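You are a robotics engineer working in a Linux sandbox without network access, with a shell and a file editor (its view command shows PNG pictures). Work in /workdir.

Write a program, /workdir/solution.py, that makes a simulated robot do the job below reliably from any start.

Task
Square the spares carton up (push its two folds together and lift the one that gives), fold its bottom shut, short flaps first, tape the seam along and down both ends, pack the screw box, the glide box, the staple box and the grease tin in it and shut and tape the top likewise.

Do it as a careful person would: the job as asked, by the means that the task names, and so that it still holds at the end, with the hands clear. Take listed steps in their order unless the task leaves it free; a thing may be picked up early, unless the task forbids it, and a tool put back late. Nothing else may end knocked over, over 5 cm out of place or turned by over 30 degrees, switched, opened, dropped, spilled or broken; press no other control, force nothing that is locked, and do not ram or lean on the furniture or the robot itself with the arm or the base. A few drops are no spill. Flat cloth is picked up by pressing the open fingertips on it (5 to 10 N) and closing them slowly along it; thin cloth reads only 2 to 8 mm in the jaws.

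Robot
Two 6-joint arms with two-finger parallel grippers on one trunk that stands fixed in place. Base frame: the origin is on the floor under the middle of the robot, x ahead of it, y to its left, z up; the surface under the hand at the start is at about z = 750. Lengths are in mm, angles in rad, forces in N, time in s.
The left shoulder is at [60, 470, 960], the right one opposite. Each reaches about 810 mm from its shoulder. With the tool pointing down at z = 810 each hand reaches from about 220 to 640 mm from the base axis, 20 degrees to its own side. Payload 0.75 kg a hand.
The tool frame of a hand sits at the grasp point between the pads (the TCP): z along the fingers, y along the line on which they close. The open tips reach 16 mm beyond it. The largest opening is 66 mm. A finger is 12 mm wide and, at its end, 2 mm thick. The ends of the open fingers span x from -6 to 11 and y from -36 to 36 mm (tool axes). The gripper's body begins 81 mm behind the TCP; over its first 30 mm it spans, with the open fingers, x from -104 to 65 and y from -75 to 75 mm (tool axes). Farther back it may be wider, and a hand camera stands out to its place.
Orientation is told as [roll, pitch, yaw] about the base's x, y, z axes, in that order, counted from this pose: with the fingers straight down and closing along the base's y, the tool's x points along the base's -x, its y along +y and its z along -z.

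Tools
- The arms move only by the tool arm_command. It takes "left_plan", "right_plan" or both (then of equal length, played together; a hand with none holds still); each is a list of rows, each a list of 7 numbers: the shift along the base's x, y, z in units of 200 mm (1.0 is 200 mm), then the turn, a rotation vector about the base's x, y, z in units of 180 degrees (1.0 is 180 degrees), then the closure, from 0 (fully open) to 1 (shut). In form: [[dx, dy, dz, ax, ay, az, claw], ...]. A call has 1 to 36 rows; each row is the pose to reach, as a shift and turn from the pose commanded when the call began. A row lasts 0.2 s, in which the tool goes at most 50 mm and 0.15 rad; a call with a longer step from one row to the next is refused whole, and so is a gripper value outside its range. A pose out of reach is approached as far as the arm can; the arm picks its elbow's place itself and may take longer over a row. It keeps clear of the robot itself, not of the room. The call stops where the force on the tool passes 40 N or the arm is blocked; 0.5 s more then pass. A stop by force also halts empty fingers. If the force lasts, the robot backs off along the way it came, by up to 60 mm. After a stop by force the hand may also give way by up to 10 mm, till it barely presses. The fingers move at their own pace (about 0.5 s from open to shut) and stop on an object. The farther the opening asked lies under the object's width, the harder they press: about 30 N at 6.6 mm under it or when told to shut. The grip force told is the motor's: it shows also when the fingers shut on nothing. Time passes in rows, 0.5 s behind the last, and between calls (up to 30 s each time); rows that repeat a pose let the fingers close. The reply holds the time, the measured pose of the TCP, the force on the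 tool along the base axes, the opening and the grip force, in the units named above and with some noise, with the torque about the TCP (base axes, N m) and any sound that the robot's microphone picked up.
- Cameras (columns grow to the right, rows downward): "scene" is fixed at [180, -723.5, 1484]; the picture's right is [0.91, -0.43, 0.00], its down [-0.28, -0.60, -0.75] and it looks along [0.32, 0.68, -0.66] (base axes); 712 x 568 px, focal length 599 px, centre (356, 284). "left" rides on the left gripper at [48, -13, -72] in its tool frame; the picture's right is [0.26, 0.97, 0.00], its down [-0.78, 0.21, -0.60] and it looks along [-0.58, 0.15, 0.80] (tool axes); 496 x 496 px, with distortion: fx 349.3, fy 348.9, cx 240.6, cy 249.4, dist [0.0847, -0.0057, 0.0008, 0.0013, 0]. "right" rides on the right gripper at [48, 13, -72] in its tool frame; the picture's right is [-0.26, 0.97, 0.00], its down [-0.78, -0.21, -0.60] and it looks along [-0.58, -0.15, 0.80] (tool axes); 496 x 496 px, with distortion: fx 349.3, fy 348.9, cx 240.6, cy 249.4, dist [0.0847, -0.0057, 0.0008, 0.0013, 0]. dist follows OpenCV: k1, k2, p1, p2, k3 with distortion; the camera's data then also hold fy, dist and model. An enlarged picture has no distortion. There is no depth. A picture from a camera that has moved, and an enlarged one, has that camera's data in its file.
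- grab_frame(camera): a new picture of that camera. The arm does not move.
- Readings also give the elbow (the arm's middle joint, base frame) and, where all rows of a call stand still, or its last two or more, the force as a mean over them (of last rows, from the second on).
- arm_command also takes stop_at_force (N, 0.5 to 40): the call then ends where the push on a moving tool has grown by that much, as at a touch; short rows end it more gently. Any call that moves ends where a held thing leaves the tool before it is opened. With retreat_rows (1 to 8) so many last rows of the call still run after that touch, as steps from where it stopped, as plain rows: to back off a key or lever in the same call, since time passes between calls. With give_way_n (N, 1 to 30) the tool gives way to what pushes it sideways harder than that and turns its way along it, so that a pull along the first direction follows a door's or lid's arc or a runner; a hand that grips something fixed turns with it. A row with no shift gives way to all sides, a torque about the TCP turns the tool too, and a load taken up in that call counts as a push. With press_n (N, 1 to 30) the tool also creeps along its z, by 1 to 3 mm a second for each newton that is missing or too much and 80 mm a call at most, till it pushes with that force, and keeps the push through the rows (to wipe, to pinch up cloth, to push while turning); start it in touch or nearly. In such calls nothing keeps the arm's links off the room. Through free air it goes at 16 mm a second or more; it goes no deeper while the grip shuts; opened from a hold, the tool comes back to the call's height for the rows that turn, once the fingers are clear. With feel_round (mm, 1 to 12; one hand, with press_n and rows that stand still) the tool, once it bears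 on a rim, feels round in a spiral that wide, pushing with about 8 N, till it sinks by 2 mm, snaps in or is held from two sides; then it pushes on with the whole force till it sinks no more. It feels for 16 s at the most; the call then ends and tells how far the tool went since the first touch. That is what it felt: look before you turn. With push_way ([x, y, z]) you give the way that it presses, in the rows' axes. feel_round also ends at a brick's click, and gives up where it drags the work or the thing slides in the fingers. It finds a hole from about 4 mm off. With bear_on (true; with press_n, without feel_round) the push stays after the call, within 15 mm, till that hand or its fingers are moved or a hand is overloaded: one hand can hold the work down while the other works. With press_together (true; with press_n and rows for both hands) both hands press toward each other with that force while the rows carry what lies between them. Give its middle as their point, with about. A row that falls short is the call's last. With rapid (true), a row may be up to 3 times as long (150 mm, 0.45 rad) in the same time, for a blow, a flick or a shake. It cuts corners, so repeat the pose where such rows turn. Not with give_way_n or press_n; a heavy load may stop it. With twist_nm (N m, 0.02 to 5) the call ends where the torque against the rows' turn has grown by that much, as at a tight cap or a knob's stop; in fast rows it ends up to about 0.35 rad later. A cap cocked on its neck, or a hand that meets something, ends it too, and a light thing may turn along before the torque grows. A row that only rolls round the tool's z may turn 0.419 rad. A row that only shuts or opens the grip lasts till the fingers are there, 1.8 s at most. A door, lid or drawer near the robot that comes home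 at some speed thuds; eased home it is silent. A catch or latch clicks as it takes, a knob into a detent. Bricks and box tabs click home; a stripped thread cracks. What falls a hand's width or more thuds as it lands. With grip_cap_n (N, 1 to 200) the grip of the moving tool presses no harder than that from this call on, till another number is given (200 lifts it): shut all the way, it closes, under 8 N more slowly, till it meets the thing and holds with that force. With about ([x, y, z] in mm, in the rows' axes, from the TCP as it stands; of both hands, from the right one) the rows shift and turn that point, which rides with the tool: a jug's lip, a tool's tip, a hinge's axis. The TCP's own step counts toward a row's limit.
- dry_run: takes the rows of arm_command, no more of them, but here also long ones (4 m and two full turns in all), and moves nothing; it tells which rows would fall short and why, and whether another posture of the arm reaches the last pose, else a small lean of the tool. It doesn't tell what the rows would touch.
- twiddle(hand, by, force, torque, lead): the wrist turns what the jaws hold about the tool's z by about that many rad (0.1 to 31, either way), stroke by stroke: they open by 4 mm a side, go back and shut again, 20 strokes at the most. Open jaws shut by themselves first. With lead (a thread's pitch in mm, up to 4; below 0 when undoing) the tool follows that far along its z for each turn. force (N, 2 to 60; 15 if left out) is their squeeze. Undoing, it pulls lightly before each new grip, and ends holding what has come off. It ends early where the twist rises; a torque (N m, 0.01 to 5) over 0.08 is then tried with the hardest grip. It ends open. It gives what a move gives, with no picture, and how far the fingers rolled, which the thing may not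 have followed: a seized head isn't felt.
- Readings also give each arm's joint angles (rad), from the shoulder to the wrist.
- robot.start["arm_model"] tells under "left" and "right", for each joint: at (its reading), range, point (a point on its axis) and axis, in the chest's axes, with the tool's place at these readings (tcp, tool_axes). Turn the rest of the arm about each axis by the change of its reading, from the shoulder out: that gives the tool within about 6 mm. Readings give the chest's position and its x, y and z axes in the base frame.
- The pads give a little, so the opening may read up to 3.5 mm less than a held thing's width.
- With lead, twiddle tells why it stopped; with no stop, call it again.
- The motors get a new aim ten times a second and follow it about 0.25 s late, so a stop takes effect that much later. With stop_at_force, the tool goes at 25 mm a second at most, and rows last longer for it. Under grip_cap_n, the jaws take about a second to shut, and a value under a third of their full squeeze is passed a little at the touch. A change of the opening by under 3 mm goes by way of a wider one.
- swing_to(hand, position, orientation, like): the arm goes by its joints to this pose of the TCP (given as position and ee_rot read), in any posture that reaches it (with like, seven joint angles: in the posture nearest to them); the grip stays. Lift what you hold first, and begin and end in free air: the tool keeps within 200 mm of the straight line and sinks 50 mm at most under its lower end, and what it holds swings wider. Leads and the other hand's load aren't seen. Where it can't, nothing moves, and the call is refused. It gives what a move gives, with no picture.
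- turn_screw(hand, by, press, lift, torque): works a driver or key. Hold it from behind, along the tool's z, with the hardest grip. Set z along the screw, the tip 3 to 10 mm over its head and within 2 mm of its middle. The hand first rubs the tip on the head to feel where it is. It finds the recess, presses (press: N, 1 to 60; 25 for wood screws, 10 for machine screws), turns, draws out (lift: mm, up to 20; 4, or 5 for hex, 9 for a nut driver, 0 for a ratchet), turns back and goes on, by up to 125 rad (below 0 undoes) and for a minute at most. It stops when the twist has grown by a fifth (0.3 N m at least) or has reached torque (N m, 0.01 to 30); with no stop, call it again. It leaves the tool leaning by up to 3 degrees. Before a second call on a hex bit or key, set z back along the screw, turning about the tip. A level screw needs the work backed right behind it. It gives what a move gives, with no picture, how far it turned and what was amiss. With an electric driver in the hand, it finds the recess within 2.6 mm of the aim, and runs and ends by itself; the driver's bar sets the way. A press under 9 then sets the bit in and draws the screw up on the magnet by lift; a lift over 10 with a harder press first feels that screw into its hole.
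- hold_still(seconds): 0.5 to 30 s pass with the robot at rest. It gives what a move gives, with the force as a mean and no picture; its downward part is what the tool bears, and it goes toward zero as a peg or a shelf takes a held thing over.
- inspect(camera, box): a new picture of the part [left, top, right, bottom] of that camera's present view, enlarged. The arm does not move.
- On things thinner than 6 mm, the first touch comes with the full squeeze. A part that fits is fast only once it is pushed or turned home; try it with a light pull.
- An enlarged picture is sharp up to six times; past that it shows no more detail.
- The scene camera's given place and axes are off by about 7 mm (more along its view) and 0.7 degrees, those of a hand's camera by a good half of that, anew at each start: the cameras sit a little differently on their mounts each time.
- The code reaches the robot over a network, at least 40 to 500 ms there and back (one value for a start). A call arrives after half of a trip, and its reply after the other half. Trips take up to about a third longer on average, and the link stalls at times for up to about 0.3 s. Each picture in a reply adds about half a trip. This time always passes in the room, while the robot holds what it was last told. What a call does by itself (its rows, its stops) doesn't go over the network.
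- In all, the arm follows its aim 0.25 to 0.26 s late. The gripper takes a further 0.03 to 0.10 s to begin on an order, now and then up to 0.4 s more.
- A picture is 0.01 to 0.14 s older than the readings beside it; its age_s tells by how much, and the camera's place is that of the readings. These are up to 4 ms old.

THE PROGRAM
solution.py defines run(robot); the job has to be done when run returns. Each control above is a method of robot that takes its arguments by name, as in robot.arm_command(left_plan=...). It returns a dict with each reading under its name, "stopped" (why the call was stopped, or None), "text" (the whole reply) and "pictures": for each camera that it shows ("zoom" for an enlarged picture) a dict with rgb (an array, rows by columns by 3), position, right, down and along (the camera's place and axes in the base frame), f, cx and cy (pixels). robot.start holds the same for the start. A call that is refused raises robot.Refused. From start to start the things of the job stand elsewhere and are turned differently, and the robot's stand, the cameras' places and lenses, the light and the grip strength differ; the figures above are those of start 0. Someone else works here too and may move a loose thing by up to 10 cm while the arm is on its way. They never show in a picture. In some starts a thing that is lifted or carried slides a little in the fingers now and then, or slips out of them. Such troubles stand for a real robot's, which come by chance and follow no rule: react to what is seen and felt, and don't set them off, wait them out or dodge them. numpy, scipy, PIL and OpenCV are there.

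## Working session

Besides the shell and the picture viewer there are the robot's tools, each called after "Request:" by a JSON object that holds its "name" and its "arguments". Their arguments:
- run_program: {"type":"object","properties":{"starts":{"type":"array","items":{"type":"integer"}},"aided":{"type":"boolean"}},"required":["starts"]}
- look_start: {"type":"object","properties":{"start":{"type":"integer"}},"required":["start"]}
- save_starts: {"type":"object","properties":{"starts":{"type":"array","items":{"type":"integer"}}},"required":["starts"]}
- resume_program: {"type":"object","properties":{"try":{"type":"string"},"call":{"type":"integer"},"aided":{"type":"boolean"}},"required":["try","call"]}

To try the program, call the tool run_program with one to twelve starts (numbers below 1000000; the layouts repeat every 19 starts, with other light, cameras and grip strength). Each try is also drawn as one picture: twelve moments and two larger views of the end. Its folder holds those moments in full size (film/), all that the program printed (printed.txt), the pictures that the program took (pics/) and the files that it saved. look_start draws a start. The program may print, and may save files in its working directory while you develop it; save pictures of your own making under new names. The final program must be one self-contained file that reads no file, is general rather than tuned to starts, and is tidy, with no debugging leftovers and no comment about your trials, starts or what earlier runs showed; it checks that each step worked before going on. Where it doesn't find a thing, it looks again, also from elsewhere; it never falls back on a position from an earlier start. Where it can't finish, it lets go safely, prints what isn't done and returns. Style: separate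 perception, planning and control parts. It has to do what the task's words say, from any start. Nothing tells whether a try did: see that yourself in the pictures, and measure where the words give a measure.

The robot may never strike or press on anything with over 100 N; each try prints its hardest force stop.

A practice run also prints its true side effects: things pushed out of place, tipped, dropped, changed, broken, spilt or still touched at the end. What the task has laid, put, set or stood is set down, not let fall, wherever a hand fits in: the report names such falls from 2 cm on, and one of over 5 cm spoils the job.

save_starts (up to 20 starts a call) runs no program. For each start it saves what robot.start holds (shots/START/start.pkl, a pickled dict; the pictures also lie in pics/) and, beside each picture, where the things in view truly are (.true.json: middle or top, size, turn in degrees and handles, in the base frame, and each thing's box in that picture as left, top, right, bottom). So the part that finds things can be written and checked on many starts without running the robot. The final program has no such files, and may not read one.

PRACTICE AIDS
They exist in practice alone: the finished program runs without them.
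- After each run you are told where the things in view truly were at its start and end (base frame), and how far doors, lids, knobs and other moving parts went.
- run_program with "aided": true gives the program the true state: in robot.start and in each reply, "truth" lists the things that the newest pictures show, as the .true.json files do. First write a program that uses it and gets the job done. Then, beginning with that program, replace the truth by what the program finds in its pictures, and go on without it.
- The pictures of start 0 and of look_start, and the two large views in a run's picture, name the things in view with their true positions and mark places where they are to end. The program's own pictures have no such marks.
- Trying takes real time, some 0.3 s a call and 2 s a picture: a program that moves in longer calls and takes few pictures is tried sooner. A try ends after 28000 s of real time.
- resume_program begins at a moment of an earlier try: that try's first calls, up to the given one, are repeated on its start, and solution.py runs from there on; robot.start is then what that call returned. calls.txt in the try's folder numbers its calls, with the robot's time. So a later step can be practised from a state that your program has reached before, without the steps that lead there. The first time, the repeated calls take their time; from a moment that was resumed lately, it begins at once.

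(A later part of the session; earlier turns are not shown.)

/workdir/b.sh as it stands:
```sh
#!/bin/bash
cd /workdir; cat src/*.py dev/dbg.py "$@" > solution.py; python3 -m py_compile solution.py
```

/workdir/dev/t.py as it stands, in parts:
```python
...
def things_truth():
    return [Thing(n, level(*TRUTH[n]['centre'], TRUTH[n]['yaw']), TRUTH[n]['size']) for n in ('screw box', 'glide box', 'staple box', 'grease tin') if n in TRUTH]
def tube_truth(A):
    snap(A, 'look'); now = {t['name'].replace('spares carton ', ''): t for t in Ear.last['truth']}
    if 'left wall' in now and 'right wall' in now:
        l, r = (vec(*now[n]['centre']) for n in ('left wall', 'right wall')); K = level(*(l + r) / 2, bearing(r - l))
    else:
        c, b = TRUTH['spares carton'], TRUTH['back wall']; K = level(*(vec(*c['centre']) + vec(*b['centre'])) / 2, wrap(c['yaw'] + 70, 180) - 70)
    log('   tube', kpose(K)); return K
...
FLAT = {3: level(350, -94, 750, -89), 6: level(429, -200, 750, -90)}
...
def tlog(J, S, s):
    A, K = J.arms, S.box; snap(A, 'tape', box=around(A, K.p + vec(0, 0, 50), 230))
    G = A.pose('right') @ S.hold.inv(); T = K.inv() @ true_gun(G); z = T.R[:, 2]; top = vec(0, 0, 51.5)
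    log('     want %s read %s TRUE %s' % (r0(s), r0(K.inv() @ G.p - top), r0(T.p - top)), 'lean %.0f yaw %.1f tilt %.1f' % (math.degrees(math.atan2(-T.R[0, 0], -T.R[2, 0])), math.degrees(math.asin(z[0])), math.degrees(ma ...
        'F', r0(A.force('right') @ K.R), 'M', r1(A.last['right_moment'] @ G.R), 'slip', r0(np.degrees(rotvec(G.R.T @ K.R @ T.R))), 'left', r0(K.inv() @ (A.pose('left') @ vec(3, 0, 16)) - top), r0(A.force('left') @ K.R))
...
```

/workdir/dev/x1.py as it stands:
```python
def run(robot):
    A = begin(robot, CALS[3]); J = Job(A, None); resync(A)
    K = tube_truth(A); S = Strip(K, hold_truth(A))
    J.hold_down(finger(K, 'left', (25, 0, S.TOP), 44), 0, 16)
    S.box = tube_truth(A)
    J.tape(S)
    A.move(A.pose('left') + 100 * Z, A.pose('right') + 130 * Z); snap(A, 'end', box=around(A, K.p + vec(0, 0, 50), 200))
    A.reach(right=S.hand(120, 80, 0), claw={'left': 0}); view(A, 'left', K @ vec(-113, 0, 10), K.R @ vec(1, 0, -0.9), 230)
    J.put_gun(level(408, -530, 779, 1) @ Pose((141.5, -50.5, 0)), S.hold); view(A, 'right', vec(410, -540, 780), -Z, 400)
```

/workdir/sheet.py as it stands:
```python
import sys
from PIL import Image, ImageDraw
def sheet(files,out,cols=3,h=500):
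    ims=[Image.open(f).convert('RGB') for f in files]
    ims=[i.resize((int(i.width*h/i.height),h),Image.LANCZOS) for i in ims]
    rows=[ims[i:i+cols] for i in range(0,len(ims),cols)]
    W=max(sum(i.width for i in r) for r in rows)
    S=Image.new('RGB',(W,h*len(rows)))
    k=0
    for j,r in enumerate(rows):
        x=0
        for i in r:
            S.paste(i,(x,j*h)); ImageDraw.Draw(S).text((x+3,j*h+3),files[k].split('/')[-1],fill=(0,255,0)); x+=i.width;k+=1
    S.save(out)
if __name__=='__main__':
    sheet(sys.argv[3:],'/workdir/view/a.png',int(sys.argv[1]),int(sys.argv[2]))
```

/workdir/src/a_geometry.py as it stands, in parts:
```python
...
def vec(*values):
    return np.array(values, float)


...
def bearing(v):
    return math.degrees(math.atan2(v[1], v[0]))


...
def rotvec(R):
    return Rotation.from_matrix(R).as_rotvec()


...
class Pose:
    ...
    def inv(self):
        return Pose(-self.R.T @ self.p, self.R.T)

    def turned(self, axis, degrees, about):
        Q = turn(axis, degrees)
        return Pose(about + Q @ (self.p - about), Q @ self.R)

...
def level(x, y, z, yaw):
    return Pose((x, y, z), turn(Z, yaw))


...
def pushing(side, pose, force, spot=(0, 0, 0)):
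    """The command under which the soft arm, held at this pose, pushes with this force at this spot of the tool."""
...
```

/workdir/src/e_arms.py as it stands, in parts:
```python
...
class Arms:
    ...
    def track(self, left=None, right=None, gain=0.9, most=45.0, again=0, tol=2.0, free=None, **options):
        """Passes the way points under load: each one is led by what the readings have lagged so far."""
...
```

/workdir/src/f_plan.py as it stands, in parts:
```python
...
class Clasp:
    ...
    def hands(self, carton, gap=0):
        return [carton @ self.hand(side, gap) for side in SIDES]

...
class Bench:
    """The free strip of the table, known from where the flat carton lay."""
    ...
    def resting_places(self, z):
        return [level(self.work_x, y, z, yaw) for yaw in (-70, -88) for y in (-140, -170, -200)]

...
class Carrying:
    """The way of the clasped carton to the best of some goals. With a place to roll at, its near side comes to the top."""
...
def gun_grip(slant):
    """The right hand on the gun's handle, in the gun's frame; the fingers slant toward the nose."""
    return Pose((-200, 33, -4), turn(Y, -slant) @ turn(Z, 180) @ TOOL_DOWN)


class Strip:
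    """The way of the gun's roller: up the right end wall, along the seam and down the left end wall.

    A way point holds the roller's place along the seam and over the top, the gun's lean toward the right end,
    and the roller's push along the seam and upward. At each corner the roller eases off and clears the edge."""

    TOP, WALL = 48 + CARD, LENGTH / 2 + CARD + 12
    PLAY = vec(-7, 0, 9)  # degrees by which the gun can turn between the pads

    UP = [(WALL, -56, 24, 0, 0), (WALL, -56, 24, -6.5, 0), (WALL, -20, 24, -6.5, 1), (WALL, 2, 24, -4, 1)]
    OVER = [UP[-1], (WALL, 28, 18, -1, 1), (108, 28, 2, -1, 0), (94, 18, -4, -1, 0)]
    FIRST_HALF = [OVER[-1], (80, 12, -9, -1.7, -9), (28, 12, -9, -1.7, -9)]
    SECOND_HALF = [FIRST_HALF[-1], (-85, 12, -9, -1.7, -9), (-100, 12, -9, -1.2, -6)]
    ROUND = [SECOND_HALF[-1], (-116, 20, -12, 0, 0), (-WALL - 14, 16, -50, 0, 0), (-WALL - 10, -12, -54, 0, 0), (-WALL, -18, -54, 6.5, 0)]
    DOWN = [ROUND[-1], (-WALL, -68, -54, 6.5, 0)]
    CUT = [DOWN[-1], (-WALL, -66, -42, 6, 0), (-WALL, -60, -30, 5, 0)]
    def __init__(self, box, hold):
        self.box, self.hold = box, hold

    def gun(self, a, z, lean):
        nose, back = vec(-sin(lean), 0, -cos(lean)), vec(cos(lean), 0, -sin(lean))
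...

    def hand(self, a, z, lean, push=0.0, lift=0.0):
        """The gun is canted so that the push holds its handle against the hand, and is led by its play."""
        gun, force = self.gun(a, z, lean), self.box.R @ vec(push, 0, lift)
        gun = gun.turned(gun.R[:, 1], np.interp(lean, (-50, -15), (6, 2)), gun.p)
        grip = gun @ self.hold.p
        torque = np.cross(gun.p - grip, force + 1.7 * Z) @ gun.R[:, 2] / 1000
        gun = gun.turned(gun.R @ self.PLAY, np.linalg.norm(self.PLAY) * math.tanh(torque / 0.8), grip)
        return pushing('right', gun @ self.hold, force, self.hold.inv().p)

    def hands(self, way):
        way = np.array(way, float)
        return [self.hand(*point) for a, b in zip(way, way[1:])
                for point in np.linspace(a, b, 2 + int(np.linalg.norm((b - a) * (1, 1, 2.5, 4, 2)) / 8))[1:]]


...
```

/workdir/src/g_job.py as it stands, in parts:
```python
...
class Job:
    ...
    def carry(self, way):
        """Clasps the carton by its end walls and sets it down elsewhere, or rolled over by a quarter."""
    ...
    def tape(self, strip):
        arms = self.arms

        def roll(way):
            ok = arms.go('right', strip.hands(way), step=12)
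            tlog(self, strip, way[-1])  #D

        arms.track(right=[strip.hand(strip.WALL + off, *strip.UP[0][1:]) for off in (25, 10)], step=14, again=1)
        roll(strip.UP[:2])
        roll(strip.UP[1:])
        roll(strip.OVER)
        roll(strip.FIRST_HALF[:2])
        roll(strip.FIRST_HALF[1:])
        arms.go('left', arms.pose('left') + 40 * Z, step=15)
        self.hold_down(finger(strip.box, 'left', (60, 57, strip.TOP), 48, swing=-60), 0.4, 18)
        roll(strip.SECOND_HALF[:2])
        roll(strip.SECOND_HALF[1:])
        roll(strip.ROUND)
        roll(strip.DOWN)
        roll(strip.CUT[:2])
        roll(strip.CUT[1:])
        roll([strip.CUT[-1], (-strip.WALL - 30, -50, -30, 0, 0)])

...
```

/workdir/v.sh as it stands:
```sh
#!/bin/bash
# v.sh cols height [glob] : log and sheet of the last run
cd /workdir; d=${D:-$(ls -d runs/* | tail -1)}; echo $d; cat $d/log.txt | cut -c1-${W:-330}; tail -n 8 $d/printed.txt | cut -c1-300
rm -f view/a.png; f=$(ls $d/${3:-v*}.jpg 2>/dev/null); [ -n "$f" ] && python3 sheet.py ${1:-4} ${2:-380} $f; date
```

```bash
cd /workdir; W=200 ./v.sh 4 400 'v[12][7-901]*' | grep -v '  snap.*tape'
```

```text
runs/064_start3
  snap 1 look bbf=47 fbf=47 lbf=91 rbf=90 | ton 281,-205,874 y-47 t90 | gun 522,-378,995 y135 t90
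   tube 338,-154,874 yaw -47
  snap 2 gun bbf=47 fbf=47 lbf=91 rbf=90 | ton 281,-205,874 y-47 t90 | gun 521,-378,995 y135 t90
H [-203.2, 31.8, -17.3] [2.6, -1.0, 0.6]
  snap 3 look bbf=90 fbf=90 lbf=91 rbf=90 | ton 282,-203,874 y-47 t90 | gun 520,-378,993 y136 t89
   tube 340,-152,874 yaw -47
     want 126,-56,24,-6,0 read 99,1,-42 TRUE 124,-4,-63 lean 23 yaw -2.5 tilt 0.8 F -1,-7,-6 M [-0.1, 0.2, 1.4] slip -2,-1,9 left -25,0,0 0,0,15
      ~ 254.4 heard: rip
     want 126,2,24,-4,1 read 97,5,20 TRUE 121,-3,2 lean 24 yaw -1.1 tilt 0.1 F 5,2,-8 M [-0.1, 0.3, 0.5] slip -4,-1,9 left -25,0,0 1,0,15
      ~ 260.1 heard: rip, rip
     want 94,18,-4,-1,0 read 74,-2,15 TRUE 84,5,11 lean -2 yaw -3.4 tilt -3.0 F 3,11,3 M [-0.0, -0.3, -0.2] slip 1,2,2 left -25,0,0 2,0,16
      ~ 262.2 heard: rip
     want 80,12,-9,-2,-9 read 56,-2,15 TRUE 63,2,11 lean -5 yaw -4.0 tilt -3.0 F 2,5,9 M [-0.1, 0.2, -0.1] slip 1,1,2 left -25,0,0 1,0,15
      ~ 264.9 heard: rip
     want 28,12,-9,-2,-9 read 3,1,14 TRUE 8,0,10 lean -4 yaw -3.7 tilt -1.1 F 3,-6,2 M [-0.1, 0.2, -0.2] slip 1,-1,1 left -25,0,0 2,0,15
      ~ 278.8 heard: rip, rip
     want -85,12,-9,-2,-9 read -122,-6,7 TRUE -122,-9,3 lean -2 yaw -4.8 tilt 1.1 F 0,-2,-2 M [-0.1, 0.3, -0.3] slip 2,-2,0 left -60,60,0 7,0,21
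     want -100,12,-9,-1,-6 read -126,-9,3 TRUE -127,-13,-1 lean -4 yaw -2.7 tilt 1.8 F 4,-7,-7 M [0.1, -0.1, -0.2] slip 0,-2,0 left -61,60,0 6,0,21
     want -126,-18,-54,6,0 read -109,-8,-8 TRUE -129,-22,-37 lean -51 yaw -5.7 tilt -4.0 F -20,9,-5 M [0.1, -0.0, -1.2] slip 11,-7,-9 left -61,60,0 3,0,22
     want -126,-68,-54,6,0 read -107,-7,-51 TRUE -127,-22,-81 lean -52 yaw -6.8 tilt -5.0 F -7,0,0 M [0.4, -0.0, -1.0] slip 13,-8,-9 left -60,60,1 4,0,21
     want -126,-66,-42,6,0 read -105,-5,-48 TRUE -131,-21,-74 lean -41 yaw -6.8 tilt -3.0 F -20,9,-2 M [0.3, 0.2, -0.6] slip 13,-8,-10 left -60,60,1 3,0,20
     want -126,-60,-30,5,0 read -110,-4,-44 TRUE -141,-20,-64 lean -28 yaw -7.2 tilt -1.0 F -19,7,2 M [0.3, 0.2, -0.7] slip 13,-8,-10 left -61,59,0 2,-1,20
     want -156,-50,-30,0,0 read -154,-4,-57 TRUE -177,-11,-70 lean -24 yaw -9.8 tilt -1.9 F 4,-4,-4 M [0.2, -0.0, 0.0] slip 11,-6,-7 left -61,59,0 2,0,20
  snap 16 end bbf=90 fbf=90 lbf=91 lw=89 rbf=91 | ton 282,-204,874 y-47 t90 | gun 198,-21,1129 y-54 t91
      ~ 305.8 heard: snap
   view 188,7,977 [1.2, 0.2, 1.6, 0.2, 1.0, 0.4]
  snap 17 view bbf=90 fbf=90 lbf=91 lw=89 rbf=91 | ton 282,-204,874 y-47 t90 | gun 447,-276,1132 y95 t94
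  snap 18 gun bbf=90 fbf=90 lbf=91 lw=89 rbf=91 | ton 282,-204,874 y-47 t90 | gun 460,-541,869 y-7 t43
put t=321 | r p=404,-549,908 e=-3,-1,0 a=0.5 F=-1,-1,6 o=22.8
    gun 563,-604,779 -6,43,-4 hold -207,37,-10
  snap 19 gun bbf=90 fbf=90 lbf=91 lw=89 rbf=91 | ton 282,-204,874 y-47 t90 | gun 460,-542,862 y-5 t37
put t=323 | r p=402,-550,893 e=-2,-1,1 a=0.5 F=-2,-1,6 o=22.6
    gun 568,-603,777 2,37,-5 hold -205,37,-10
  snap 20 gun bbf=90 fbf=90 lbf=91 lw=89 rbf=91 | ton 282,-204,874 y-47 t90 | gun 408,-536,779 y0 t0
put t=329 | r p=349,-551,766 e=2,-1,4 a=0.6 F=0,0,16 o=20.4
    gun 549,-586,779 0,0,0 hold -200,36,-13
   view 412,-540,1092 [-0.4, -0.4, 2.0, 0.4, 1.0, 2.2]
  snap 21 view bbf=90 fbf=90 lbf=91 lw=89 rbf=91 | ton 282,-204,874 y-47 t90 | gun 408,-536,779 y0 t0
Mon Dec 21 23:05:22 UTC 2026
```

View /workdir/view/a.png

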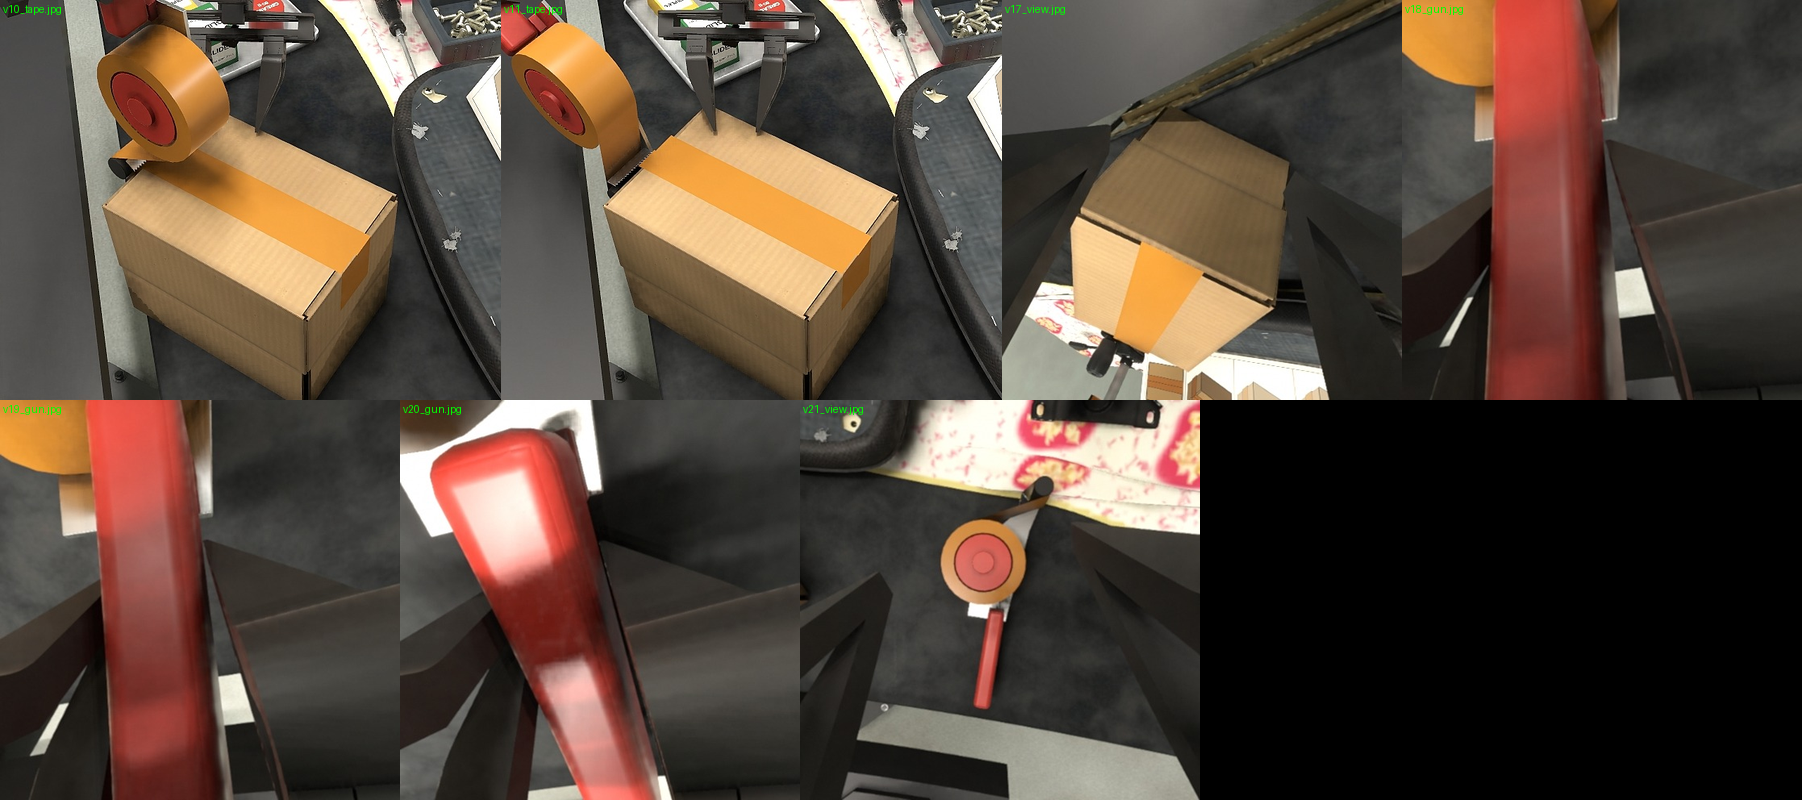

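```bash
cd /workdir; python3 - <<'E'
s=open('src/f_plan.py').read()
a=s.index('    PLAY = vec(-7'); b=s.index('    ROUND = ')
s=s[:a]+'''    PLAY = {1: vec(-3.5, -1, 9), -1: vec(12, -6.5, -9)}  # degrees by which the gun turns between the pads, either way

    UP = [(WALL, -54, 24, 0, 0), (WALL, -54, 24, -6.5, 0), (WALL, -20, 24, -6.5, 1), (WALL, 2, 24, -4, 1)]
    OVER = [UP[-1], (WALL, 28, 18, -1, 1), (108, 28, 2, -0.5, 0), (90, 18, -4, -0.5, 0)]
    FIRST_HALF = [OVER[-1], (78, 12, -9, -0.5, -9), (24, 12, -9, -0.5, -9)]
    SECOND_HALF = [FIRST_HALF[-1], (-88, 12, -9, -0.5, -9), (-100, 12, -9, -0.5, -6)]
'''+s[b:]
s=s.replace('''        self.box, self.hold = box, hold

    def gun(self, a, z, lean):''','''        self.box, self.hold, self.aside = box, hold, 0.0

    def gun(self, a, z, lean):''')
a=s.index('    def hand(self, a, z, lean, push'); b=s.index('    def hands(self, way)')
s=s[:a]+'''    def bearing(self, a, z, lean, push=0.0, lift=0.0):
        """Where the hand is while the roller pushes. The gun is canted so that its handle stays against the hand."""
        gun, force = self.gun(a, z, lean), self.box.R @ vec(push, 0, lift)
        gun = gun.turned(gun.R[:, 1], 1.5, gun.p)
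        grip = gun @ self.hold.p
        torque = np.cross(gun.p - grip, force + 2.0 * Z) @ gun.R[:, 2] / 1000
        play = self.PLAY[1 if torque < 0 else -1]
        return gun.turned(gun.R @ play, -np.linalg.norm(play) * math.tanh(abs(torque) / 0.8), grip) @ self.hold

    def hand(self, a, z, lean, push=0.0, lift=0.0):
        pose = self.bearing(a, z, lean, push, lift) + self.aside * self.box.R[:, 1]
        return pushing('right', pose, self.box.R @ vec(push, 0, lift), self.hold.inv().p)

    def steer(self, point, hand):
        """Leads the hand sideways by what it has lagged at this way point."""
        roller = self.hold.inv().p
        self.aside += 0.7 * (self.bearing(*point) @ roller - hand @ roller) @ self.box.R[:, 1]

'''+s[b:]
open('src/f_plan.py','w').write(s)
s=open('src/g_job.py').read()
s=s.replace('''            tlog(self, strip, way[-1])  #D
''','''            strip.steer(way[-1], arms.pose('right'))
            tlog(self, strip, way[-1])  #D
''')
s=s.replace('''        arms.track(right=[strip.hand(strip.WALL + off, *strip.UP[0][1:]) for off in (25, 10)], step=14, again=1)
''','''        for off in (25, 10):
            roll([(strip.WALL + off + 8, *strip.UP[0][1:]), (strip.WALL + off, *strip.UP[0][1:])])
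''')
s=s.replace('''        roll(strip.ROUND)
''','''        roll(strip.ROUND[:-1])
        roll(strip.ROUND[-2:])
''')
open('src/g_job.py','w').write(s)
E
sed -i "s/'want %s read/'want %s aside %.0f read/; s/log('     want %s read %s TRUE %s' % (r0(s),/log('     want %s aside %.0f read %s TRUE %s' % (r0(s), S.aside,/" dev/t.py
cat >> dev/x1.py <<'E'
    B = Bench(FLAT[3]); K = tube_truth(A)
    J.carry(Carrying(K, B.resting_places(828.5)[::-1], things_truth(), B.rolling)); K = tube_truth(A)
    J.carry(Carrying(K, B.resting_places(799), things_truth(), B.rolling)); K = tube_truth(A)
E
sed -i 's/^    A = begin(robot, CALS\[3\]); J = Job(A, None); resync(A)/&; A.claw["right"] = 1/' dev/x1.py
./b.sh dev/t.py dev/x1.py && echo built; python3 - <<'E'
exec(open('/workdir/lib.py').read())
S=Strip(level(338,-154,874,-48),gun_grip(48))
for p in (S.UP[1],S.DOWN[1],S.FIRST_HALF[1],S.ROUND[2]):
    G=S.gun(*p[:3]); print(p,np.degrees(rotvec((S.bearing(*p)@S.hold.inv()).R.T@G.R)))
E
```

```text
built
(125.5, -54, 24, -6.5, 0) [-3.14 -2.43  8.41]
(-125.5, -68, -54, 6.5, 0) [10.82 -7.41 -8.34]
(78, 12, -9, -0.5, -9) [-0.39 -1.61  1.04]
(-139.5, 16, -50, 0, 0) [ 3.78 -3.57 -2.92]
```

Request:
{"name": "resume_program", "arguments": {"try": "060_start3", "call": 121, "aided": true}}

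```text
start 3: the program ran to its end; ended at 398 s after 91 calls; force stops 0; side effects: none; picture: runs/065_start3/film.png
truly, at the start (base frame, mm): spares carton middle [350.0, -94.0, 752.0], turned -89.0 degrees; screw box middle [411.0, 369.0, 771.0], turned -161.0 degrees; spares carton inside top [308.0, -95.0, 828.0], turned -89.0 degrees; glide box middle [358.0, 240.0, 781.0], turned -161.0 degrees; staple box middle [324.0, 336.0, 768.0], turned -161.0 degrees; grease tin middle [445.0, 270.0, 774.0], turned -161.0 degrees; spares carton left bottom flap middle [267.0, -61.0, 758.0], turned to 0.0 degrees (shut 90.0, open 0.0); spares carton left wall middle [349.0, -59.0, 758.0], turned to 2.0 degrees (shut 90.0, open 0.0); spares carton front bottom flap middle [264.0, -96.0, 752.0], turned to 0.0 degrees (shut 90.0, open 0.0); picking tray middle [384.0, 304.0, 757.0], turned -161.0 degrees; spares carton left top flap middle [431.0, -57.0, 758.0], turned to 0.0 degrees (shut 90.0, open 0.0); spares carton front top flap middle [436.0, -92.0, 752.0], turned to 0.0 degrees (shut 90.0, open 0.0); spares carton back bottom flap middle [268.0, -246.0, 761.0], turned to 0.0 degrees (shut 90.0, open 0.0); spares carton back wall middle [354.0, -244.0, 761.0], turned to 178.0 degrees (shut 90.0, open 0.0); spares carton right bottom flap middle [272.0, -281.0, 754.0], turned to -0.0 degrees (shut 90.0, open 0.0); spares carton right wall middle [355.0, -279.0, 754.0], turned to 2.0 degrees (shut 90.0, open 0.0)
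truly, at the end (base frame, mm): spares carton middle [401.0, -114.0, 800.0], turned -71.0 degrees; screw box middle [411.0, 369.0, 771.0], turned -161.0 degrees; glide box middle [358.0, 240.0, 781.0], turned -161.0 degrees; staple box middle [324.0, 336.0, 768.0], turned -161.0 degrees; grease tin middle [445.0, 270.0, 774.0], turned -161.0 degrees; spares carton left top flap middle [292.0, -35.0, 882.0], turned to -0.0 degrees (shut 90.0, open 0.0); spares carton right top flap middle [366.0, -246.0, 882.0], turned to -0.0 degrees (shut 90.0, open 0.0); spares carton right wall middle [366.0, -246.0, 800.0], turned to 89.2 degrees (shut 90.0, open 0.0); spares carton left wall middle [292.0, -35.0, 800.0], turned to 89.2 degrees (shut 90.0, open 0.0); spares carton front top flap middle [401.0, -115.0, 886.0], turned to 0.4 degrees (shut 90.0, open 0.0); spares carton left bottom flap middle [305.0, -71.0, 756.0], turned to 89.9 degrees (shut 90.0, open 0.0); spares carton right bottom flap middle [353.0, -211.0, 756.0], turned to 89.9 degrees (shut 90.0, open 0.0); spares carton back top flap middle [258.0, -167.0, 886.0], turned to 1.1 degrees (shut 90.0, open 0.0); spares carton back wall middle [257.0, -167.0, 800.0], turned to 90.8 degrees (shut 90.0, open 0.0); spares carton front bottom flap middle [365.0, -127.0, 752.0], turned to 90.2 degrees (shut 90.0, open 0.0); spares carton back bottom flap middle [293.0, -155.0, 752.0], turned to 90.1 degrees (shut 90.0, open 0.0)
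truly, parts that move: spares carton left bottom flap turns from 90 (shut) to 0 (open) degrees: 0 at the start, 0 to 90.8 on the way, 89.9 at the end; spares carton left wall turns from 90 (shut) to 0 (open) degrees: 2 at the start, 2 to 89.2 on the way, 89.2 at the end; spares carton front bottom flap turns from 90 (shut) to 0 (open) degrees: 0 at the start, 0 to 90.4 on the way, 90.2 at the end; spares carton left top flap turns from 90 (shut) to 0 (open) degrees: 0 at the start, 0 to 0 on the way, -0 at the end; spares carton front top flap turns from 90 (shut) to 0 (open) degrees: 0 at the start, 0 to 0.9 on the way, 0.4 at the end; spares carton back bottom flap turns from 90 (shut) to 0 (open) degrees: 0 at the start, 0 to 90.4 on the way, 90.1 at the end; spares carton back wall turns from 90 (shut) to 0 (open) degrees: 178 at the start, 90.8 to 178 on the way, 90.8 at the end; spares carton right bottom flap turns from 90 (shut) to 0 (open) degrees: -0 at the start, -0 to 90.8 on the way, 89.9 at the end
```

```bash
cd /workdir; W=200 ./v.sh 4 400 'v2[0-9]*' | grep -v '  snap.*tape'
```

```text
runs/065_start3
  snap 1 look bbf=47 fbf=47 lbf=91 rbf=90 | ton 281,-205,874 y-47 t90 | gun 522,-378,995 y135 t90
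   tube 338,-154,874 yaw -47
  snap 2 gun bbf=47 fbf=47 lbf=91 rbf=90 | ton 281,-205,874 y-47 t90 | gun 522,-378,995 y135 t90
H [-203.3, 31.7, -16.8] [2.7, -1.0, 0.6]
  snap 3 look bbf=90 fbf=90 lbf=91 rbf=90 | ton 281,-204,874 y-47 t90 | gun 521,-378,993 y136 t89
   tube 338,-153,874 yaw -47
     want 150,-54,24,0,0 aside 6 read 146,-7,-60 TRUE 145,-6,-57 lean 27 yaw -2.1 tilt 0.9 F 11,11,-3 M [-0.1, -0.2, 0.1] slip 1,0,0 left -25,1,0 10,-4,18
     want 136,-54,24,0,0 aside 7 read 130,0,-59 TRUE 131,3,-59 lean 26 yaw -3.2 tilt 0.8 F 11,11,-3 M [-0.1, -0.2, -0.0] slip 2,0,0 left -24,1,0 10,-4,17
     want 126,-54,24,-6,0 aside 5 read 100,9,-42 TRUE 125,4,-61 lean 23 yaw 0.2 tilt -1.0 F 6,-1,-1 M [0.1, 0.3, 1.6] slip -3,-1,9 left -24,1,0 4,-1,17
      ~ 255.3 heard: rip
     want 126,2,24,-4,1 aside 1 read 97,11,19 TRUE 124,4,-2 lean 23 yaw 0.2 tilt -1.0 F 5,3,-9 M [-0.0, 0.4, 0.6] slip -3,-1,9 left -25,1,0 4,-1,17
     want 90,18,-4,0,0 aside 2 read 78,0,15 TRUE 85,7,11 lean -3 yaw -2.9 tilt -3.0 F 3,11,4 M [-0.0, -0.3, -0.2] slip 2,2,2 left -25,1,0 4,-3,16
      ~ 262.1 heard: rip
     want 78,12,-9,0,-9 aside 3 read 75,-2,15 TRUE 79,4,11 lean -9 yaw -0.1 tilt -3.0 F 1,6,11 M [-0.1, -0.4, 0.0] slip 0,2,1 left -25,1,0 4,-2,15
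      ~ 264.9 heard: rip
     want 24,12,-9,0,-9 aside 1 read 22,4,14 TRUE 26,5,10 lean -9 yaw -2.1 tilt -1.1 F 2,-5,3 M [-0.1, 0.2, 0.0] slip 2,-1,1 left -24,1,0 4,-1,16
      ~ 278.9 heard: rip, rip
     want -88,12,-9,0,-9 aside 1 read -94,0,14 TRUE -88,-1,10 lean -9 yaw -1.9 tilt -0.1 F 5,-5,4 M [-0.2, 0.0, -0.1] slip 1,-1,2 left -60,59,0 6,1,22
      ~ 280.5 heard: rip
     want -100,12,-9,0,-6 aside 0 read -106,2,14 TRUE -100,0,10 lean -9 yaw -0.7 tilt -0.1 F 6,-6,1 M [-0.2, 0.0, -0.1] slip 0,-1,1 left -60,59,0 5,0,21
     want -136,-12,-54,0,0 aside 5 read -135,0,-17 TRUE -127,8,-25 lean -55 yaw 3.1 tilt -1.0 F -2,0,0 M [0.0, -0.3, -0.6] slip 3,0,0 left -61,59,-1 3,0,20
      ~ 290.6 heard: rip
     want -126,-18,-54,6,0 aside 6 read -111,16,-8 TRUE -126,5,-40 lean -51 yaw -1.1 tilt -2.9 F -23,9,-5 M [0.3, 0.1, -1.2] slip 13,-6,-9 left -61,59,1 2,-1,20
      ~ 293.3 heard: rip
     want -126,-68,-54,6,0 aside 8 read -111,16,-56 TRUE -127,5,-89 lean -51 yaw -1.5 tilt -3.0 F -9,-1,1 M [0.2, -0.1, -1.3] slip 14,-6,-9 left -61,59,1 1,0,22
     want -126,-66,-42,6,0 aside 6 read -109,22,-47 TRUE -130,6,-76 lean -41 yaw -1.8 tilt -3.0 F -21,9,-1 M [0.3, -0.1, -0.7] slip 15,-7,-9 left -61,59,0 2,1,20
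     want -126,-60,-30,5,0 aside 3 read -114,21,-44 TRUE -143,3,-68 lean -27 yaw -2.4 tilt -2.9 F -18,7,3 M [0.4, -0.0, -0.8] slip 15,-8,-10 left -61,59,0 1,0,19
     want -156,-50,-30,0,0 aside 3 read -155,4,-57 TRUE -171,0,-74 lean -25 yaw -7.9 tilt -2.0 F 10,-7,-7 M [-0.1, 0.3, -0.2] slip 10,-4,-6 left -61,59,0 1,0,20
      ~ 302.6 heard: snap
  snap 19 end bbf=90 fbf=90 lbf=91 lw=89 rbf=91 | ton 282,-204,874 y-47 t90 | gun 207,-15,1125 y-52 t92
   view 188,7,977 [1.2, 0.2, 1.6, 0.2, 1.0, 0.4]
  snap 20 view bbf=90 fbf=90 lbf=91 lw=89 rbf=91 | ton 282,-204,874 y-47 t90 | gun 452,-276,1126 y65 t93
  snap 21 gun bbf=90 fbf=90 lbf=91 lw=89 rbf=91 | ton 282,-204,874 y-47 t90 | gun 465,-539,870 y-1 t41
put t=321 | r p=406,-551,907 e=-2,-1,0 a=0.7 F=-4,1,9 o=21.9
    gun 570,-592,777 1,41,-1 hold -210,37,-10
  snap 22 gun bbf=90 fbf=90 lbf=91 lw=89 rbf=91 | ton 282,-204,874 y-47 t90 | gun 456,-537,861 y-2 t36
put t=323 | r p=395,-550,893 e=-9,-1,0 a=1.9 F=-16,3,17 o=22.2
    gun 569,-591,779 0,36,-2 hold -209,36,-10
  snap 23 gun bbf=90 fbf=90 lbf=91 lw=89 rbf=91 | ton 282,-204,874 y-47 t90 | gun 409,-536,779 y0 t0
put t=329 | r p=349,-551,766 e=2,-1,3 a=0.7 F=0,-1,21 o=20.1
    gun 551,-586,779 0,0,0 hold -202,36,-13
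   view 412,-540,1092 [-0.4, -0.4, 2.0, 0.4, 1.0, 2.2]
  snap 24 view bbf=90 fbf=90 lbf=91 lw=89 rbf=91 | ton 282,-204,874 y-47 t90 | gun 409,-536,779 y0 t0
  snap 25 look bbf=90 fbf=90 lbf=91 lw=89 rbf=91 | ton 282,-204,874 y-47 t90 | gun 409,-536,779 y0 t0
   tube 339,-152,874 yaw -47
    near t=347 ['-121,-26,8', '122,-26,9'] ['-1,2,-4', '7,7,-6']
    pressed t=349 ['-113,-28,9', '113,-27,8'] ['-15,2,1', '16,4,-4']
    down t=364 ['-114,-24,11', '112,-29,12'] ['-25,-8,-6', '14,-11,-8']
  snap 26 look bbf=90 fbf=90 lbf=90 lw=89 rbf=90 | ton 330,-201,905 y-88 t180 | gun 409,-536,779 y0 t0
   tube 330,-202,828 yaw -88
    near t=378 ['-122,-15,27', '121,-14,29'] ['-4,-2,-3', '2,5,-7']
    pressed t=380 ['-112,-14,32', '113,-16,30'] ['-11,0,0', '12,1,2']
    down t=393 ['-116,-12,32', '110,-17,30'] ['-24,-9,-3', '12,-7,-10']
  snap 27 look bbf=90 fbf=90 lbf=90 lw=89 rbf=90 | ton 401,-114,800 y-71 t90
   tube 329,-140,800 yaw -71
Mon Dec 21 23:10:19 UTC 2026
```

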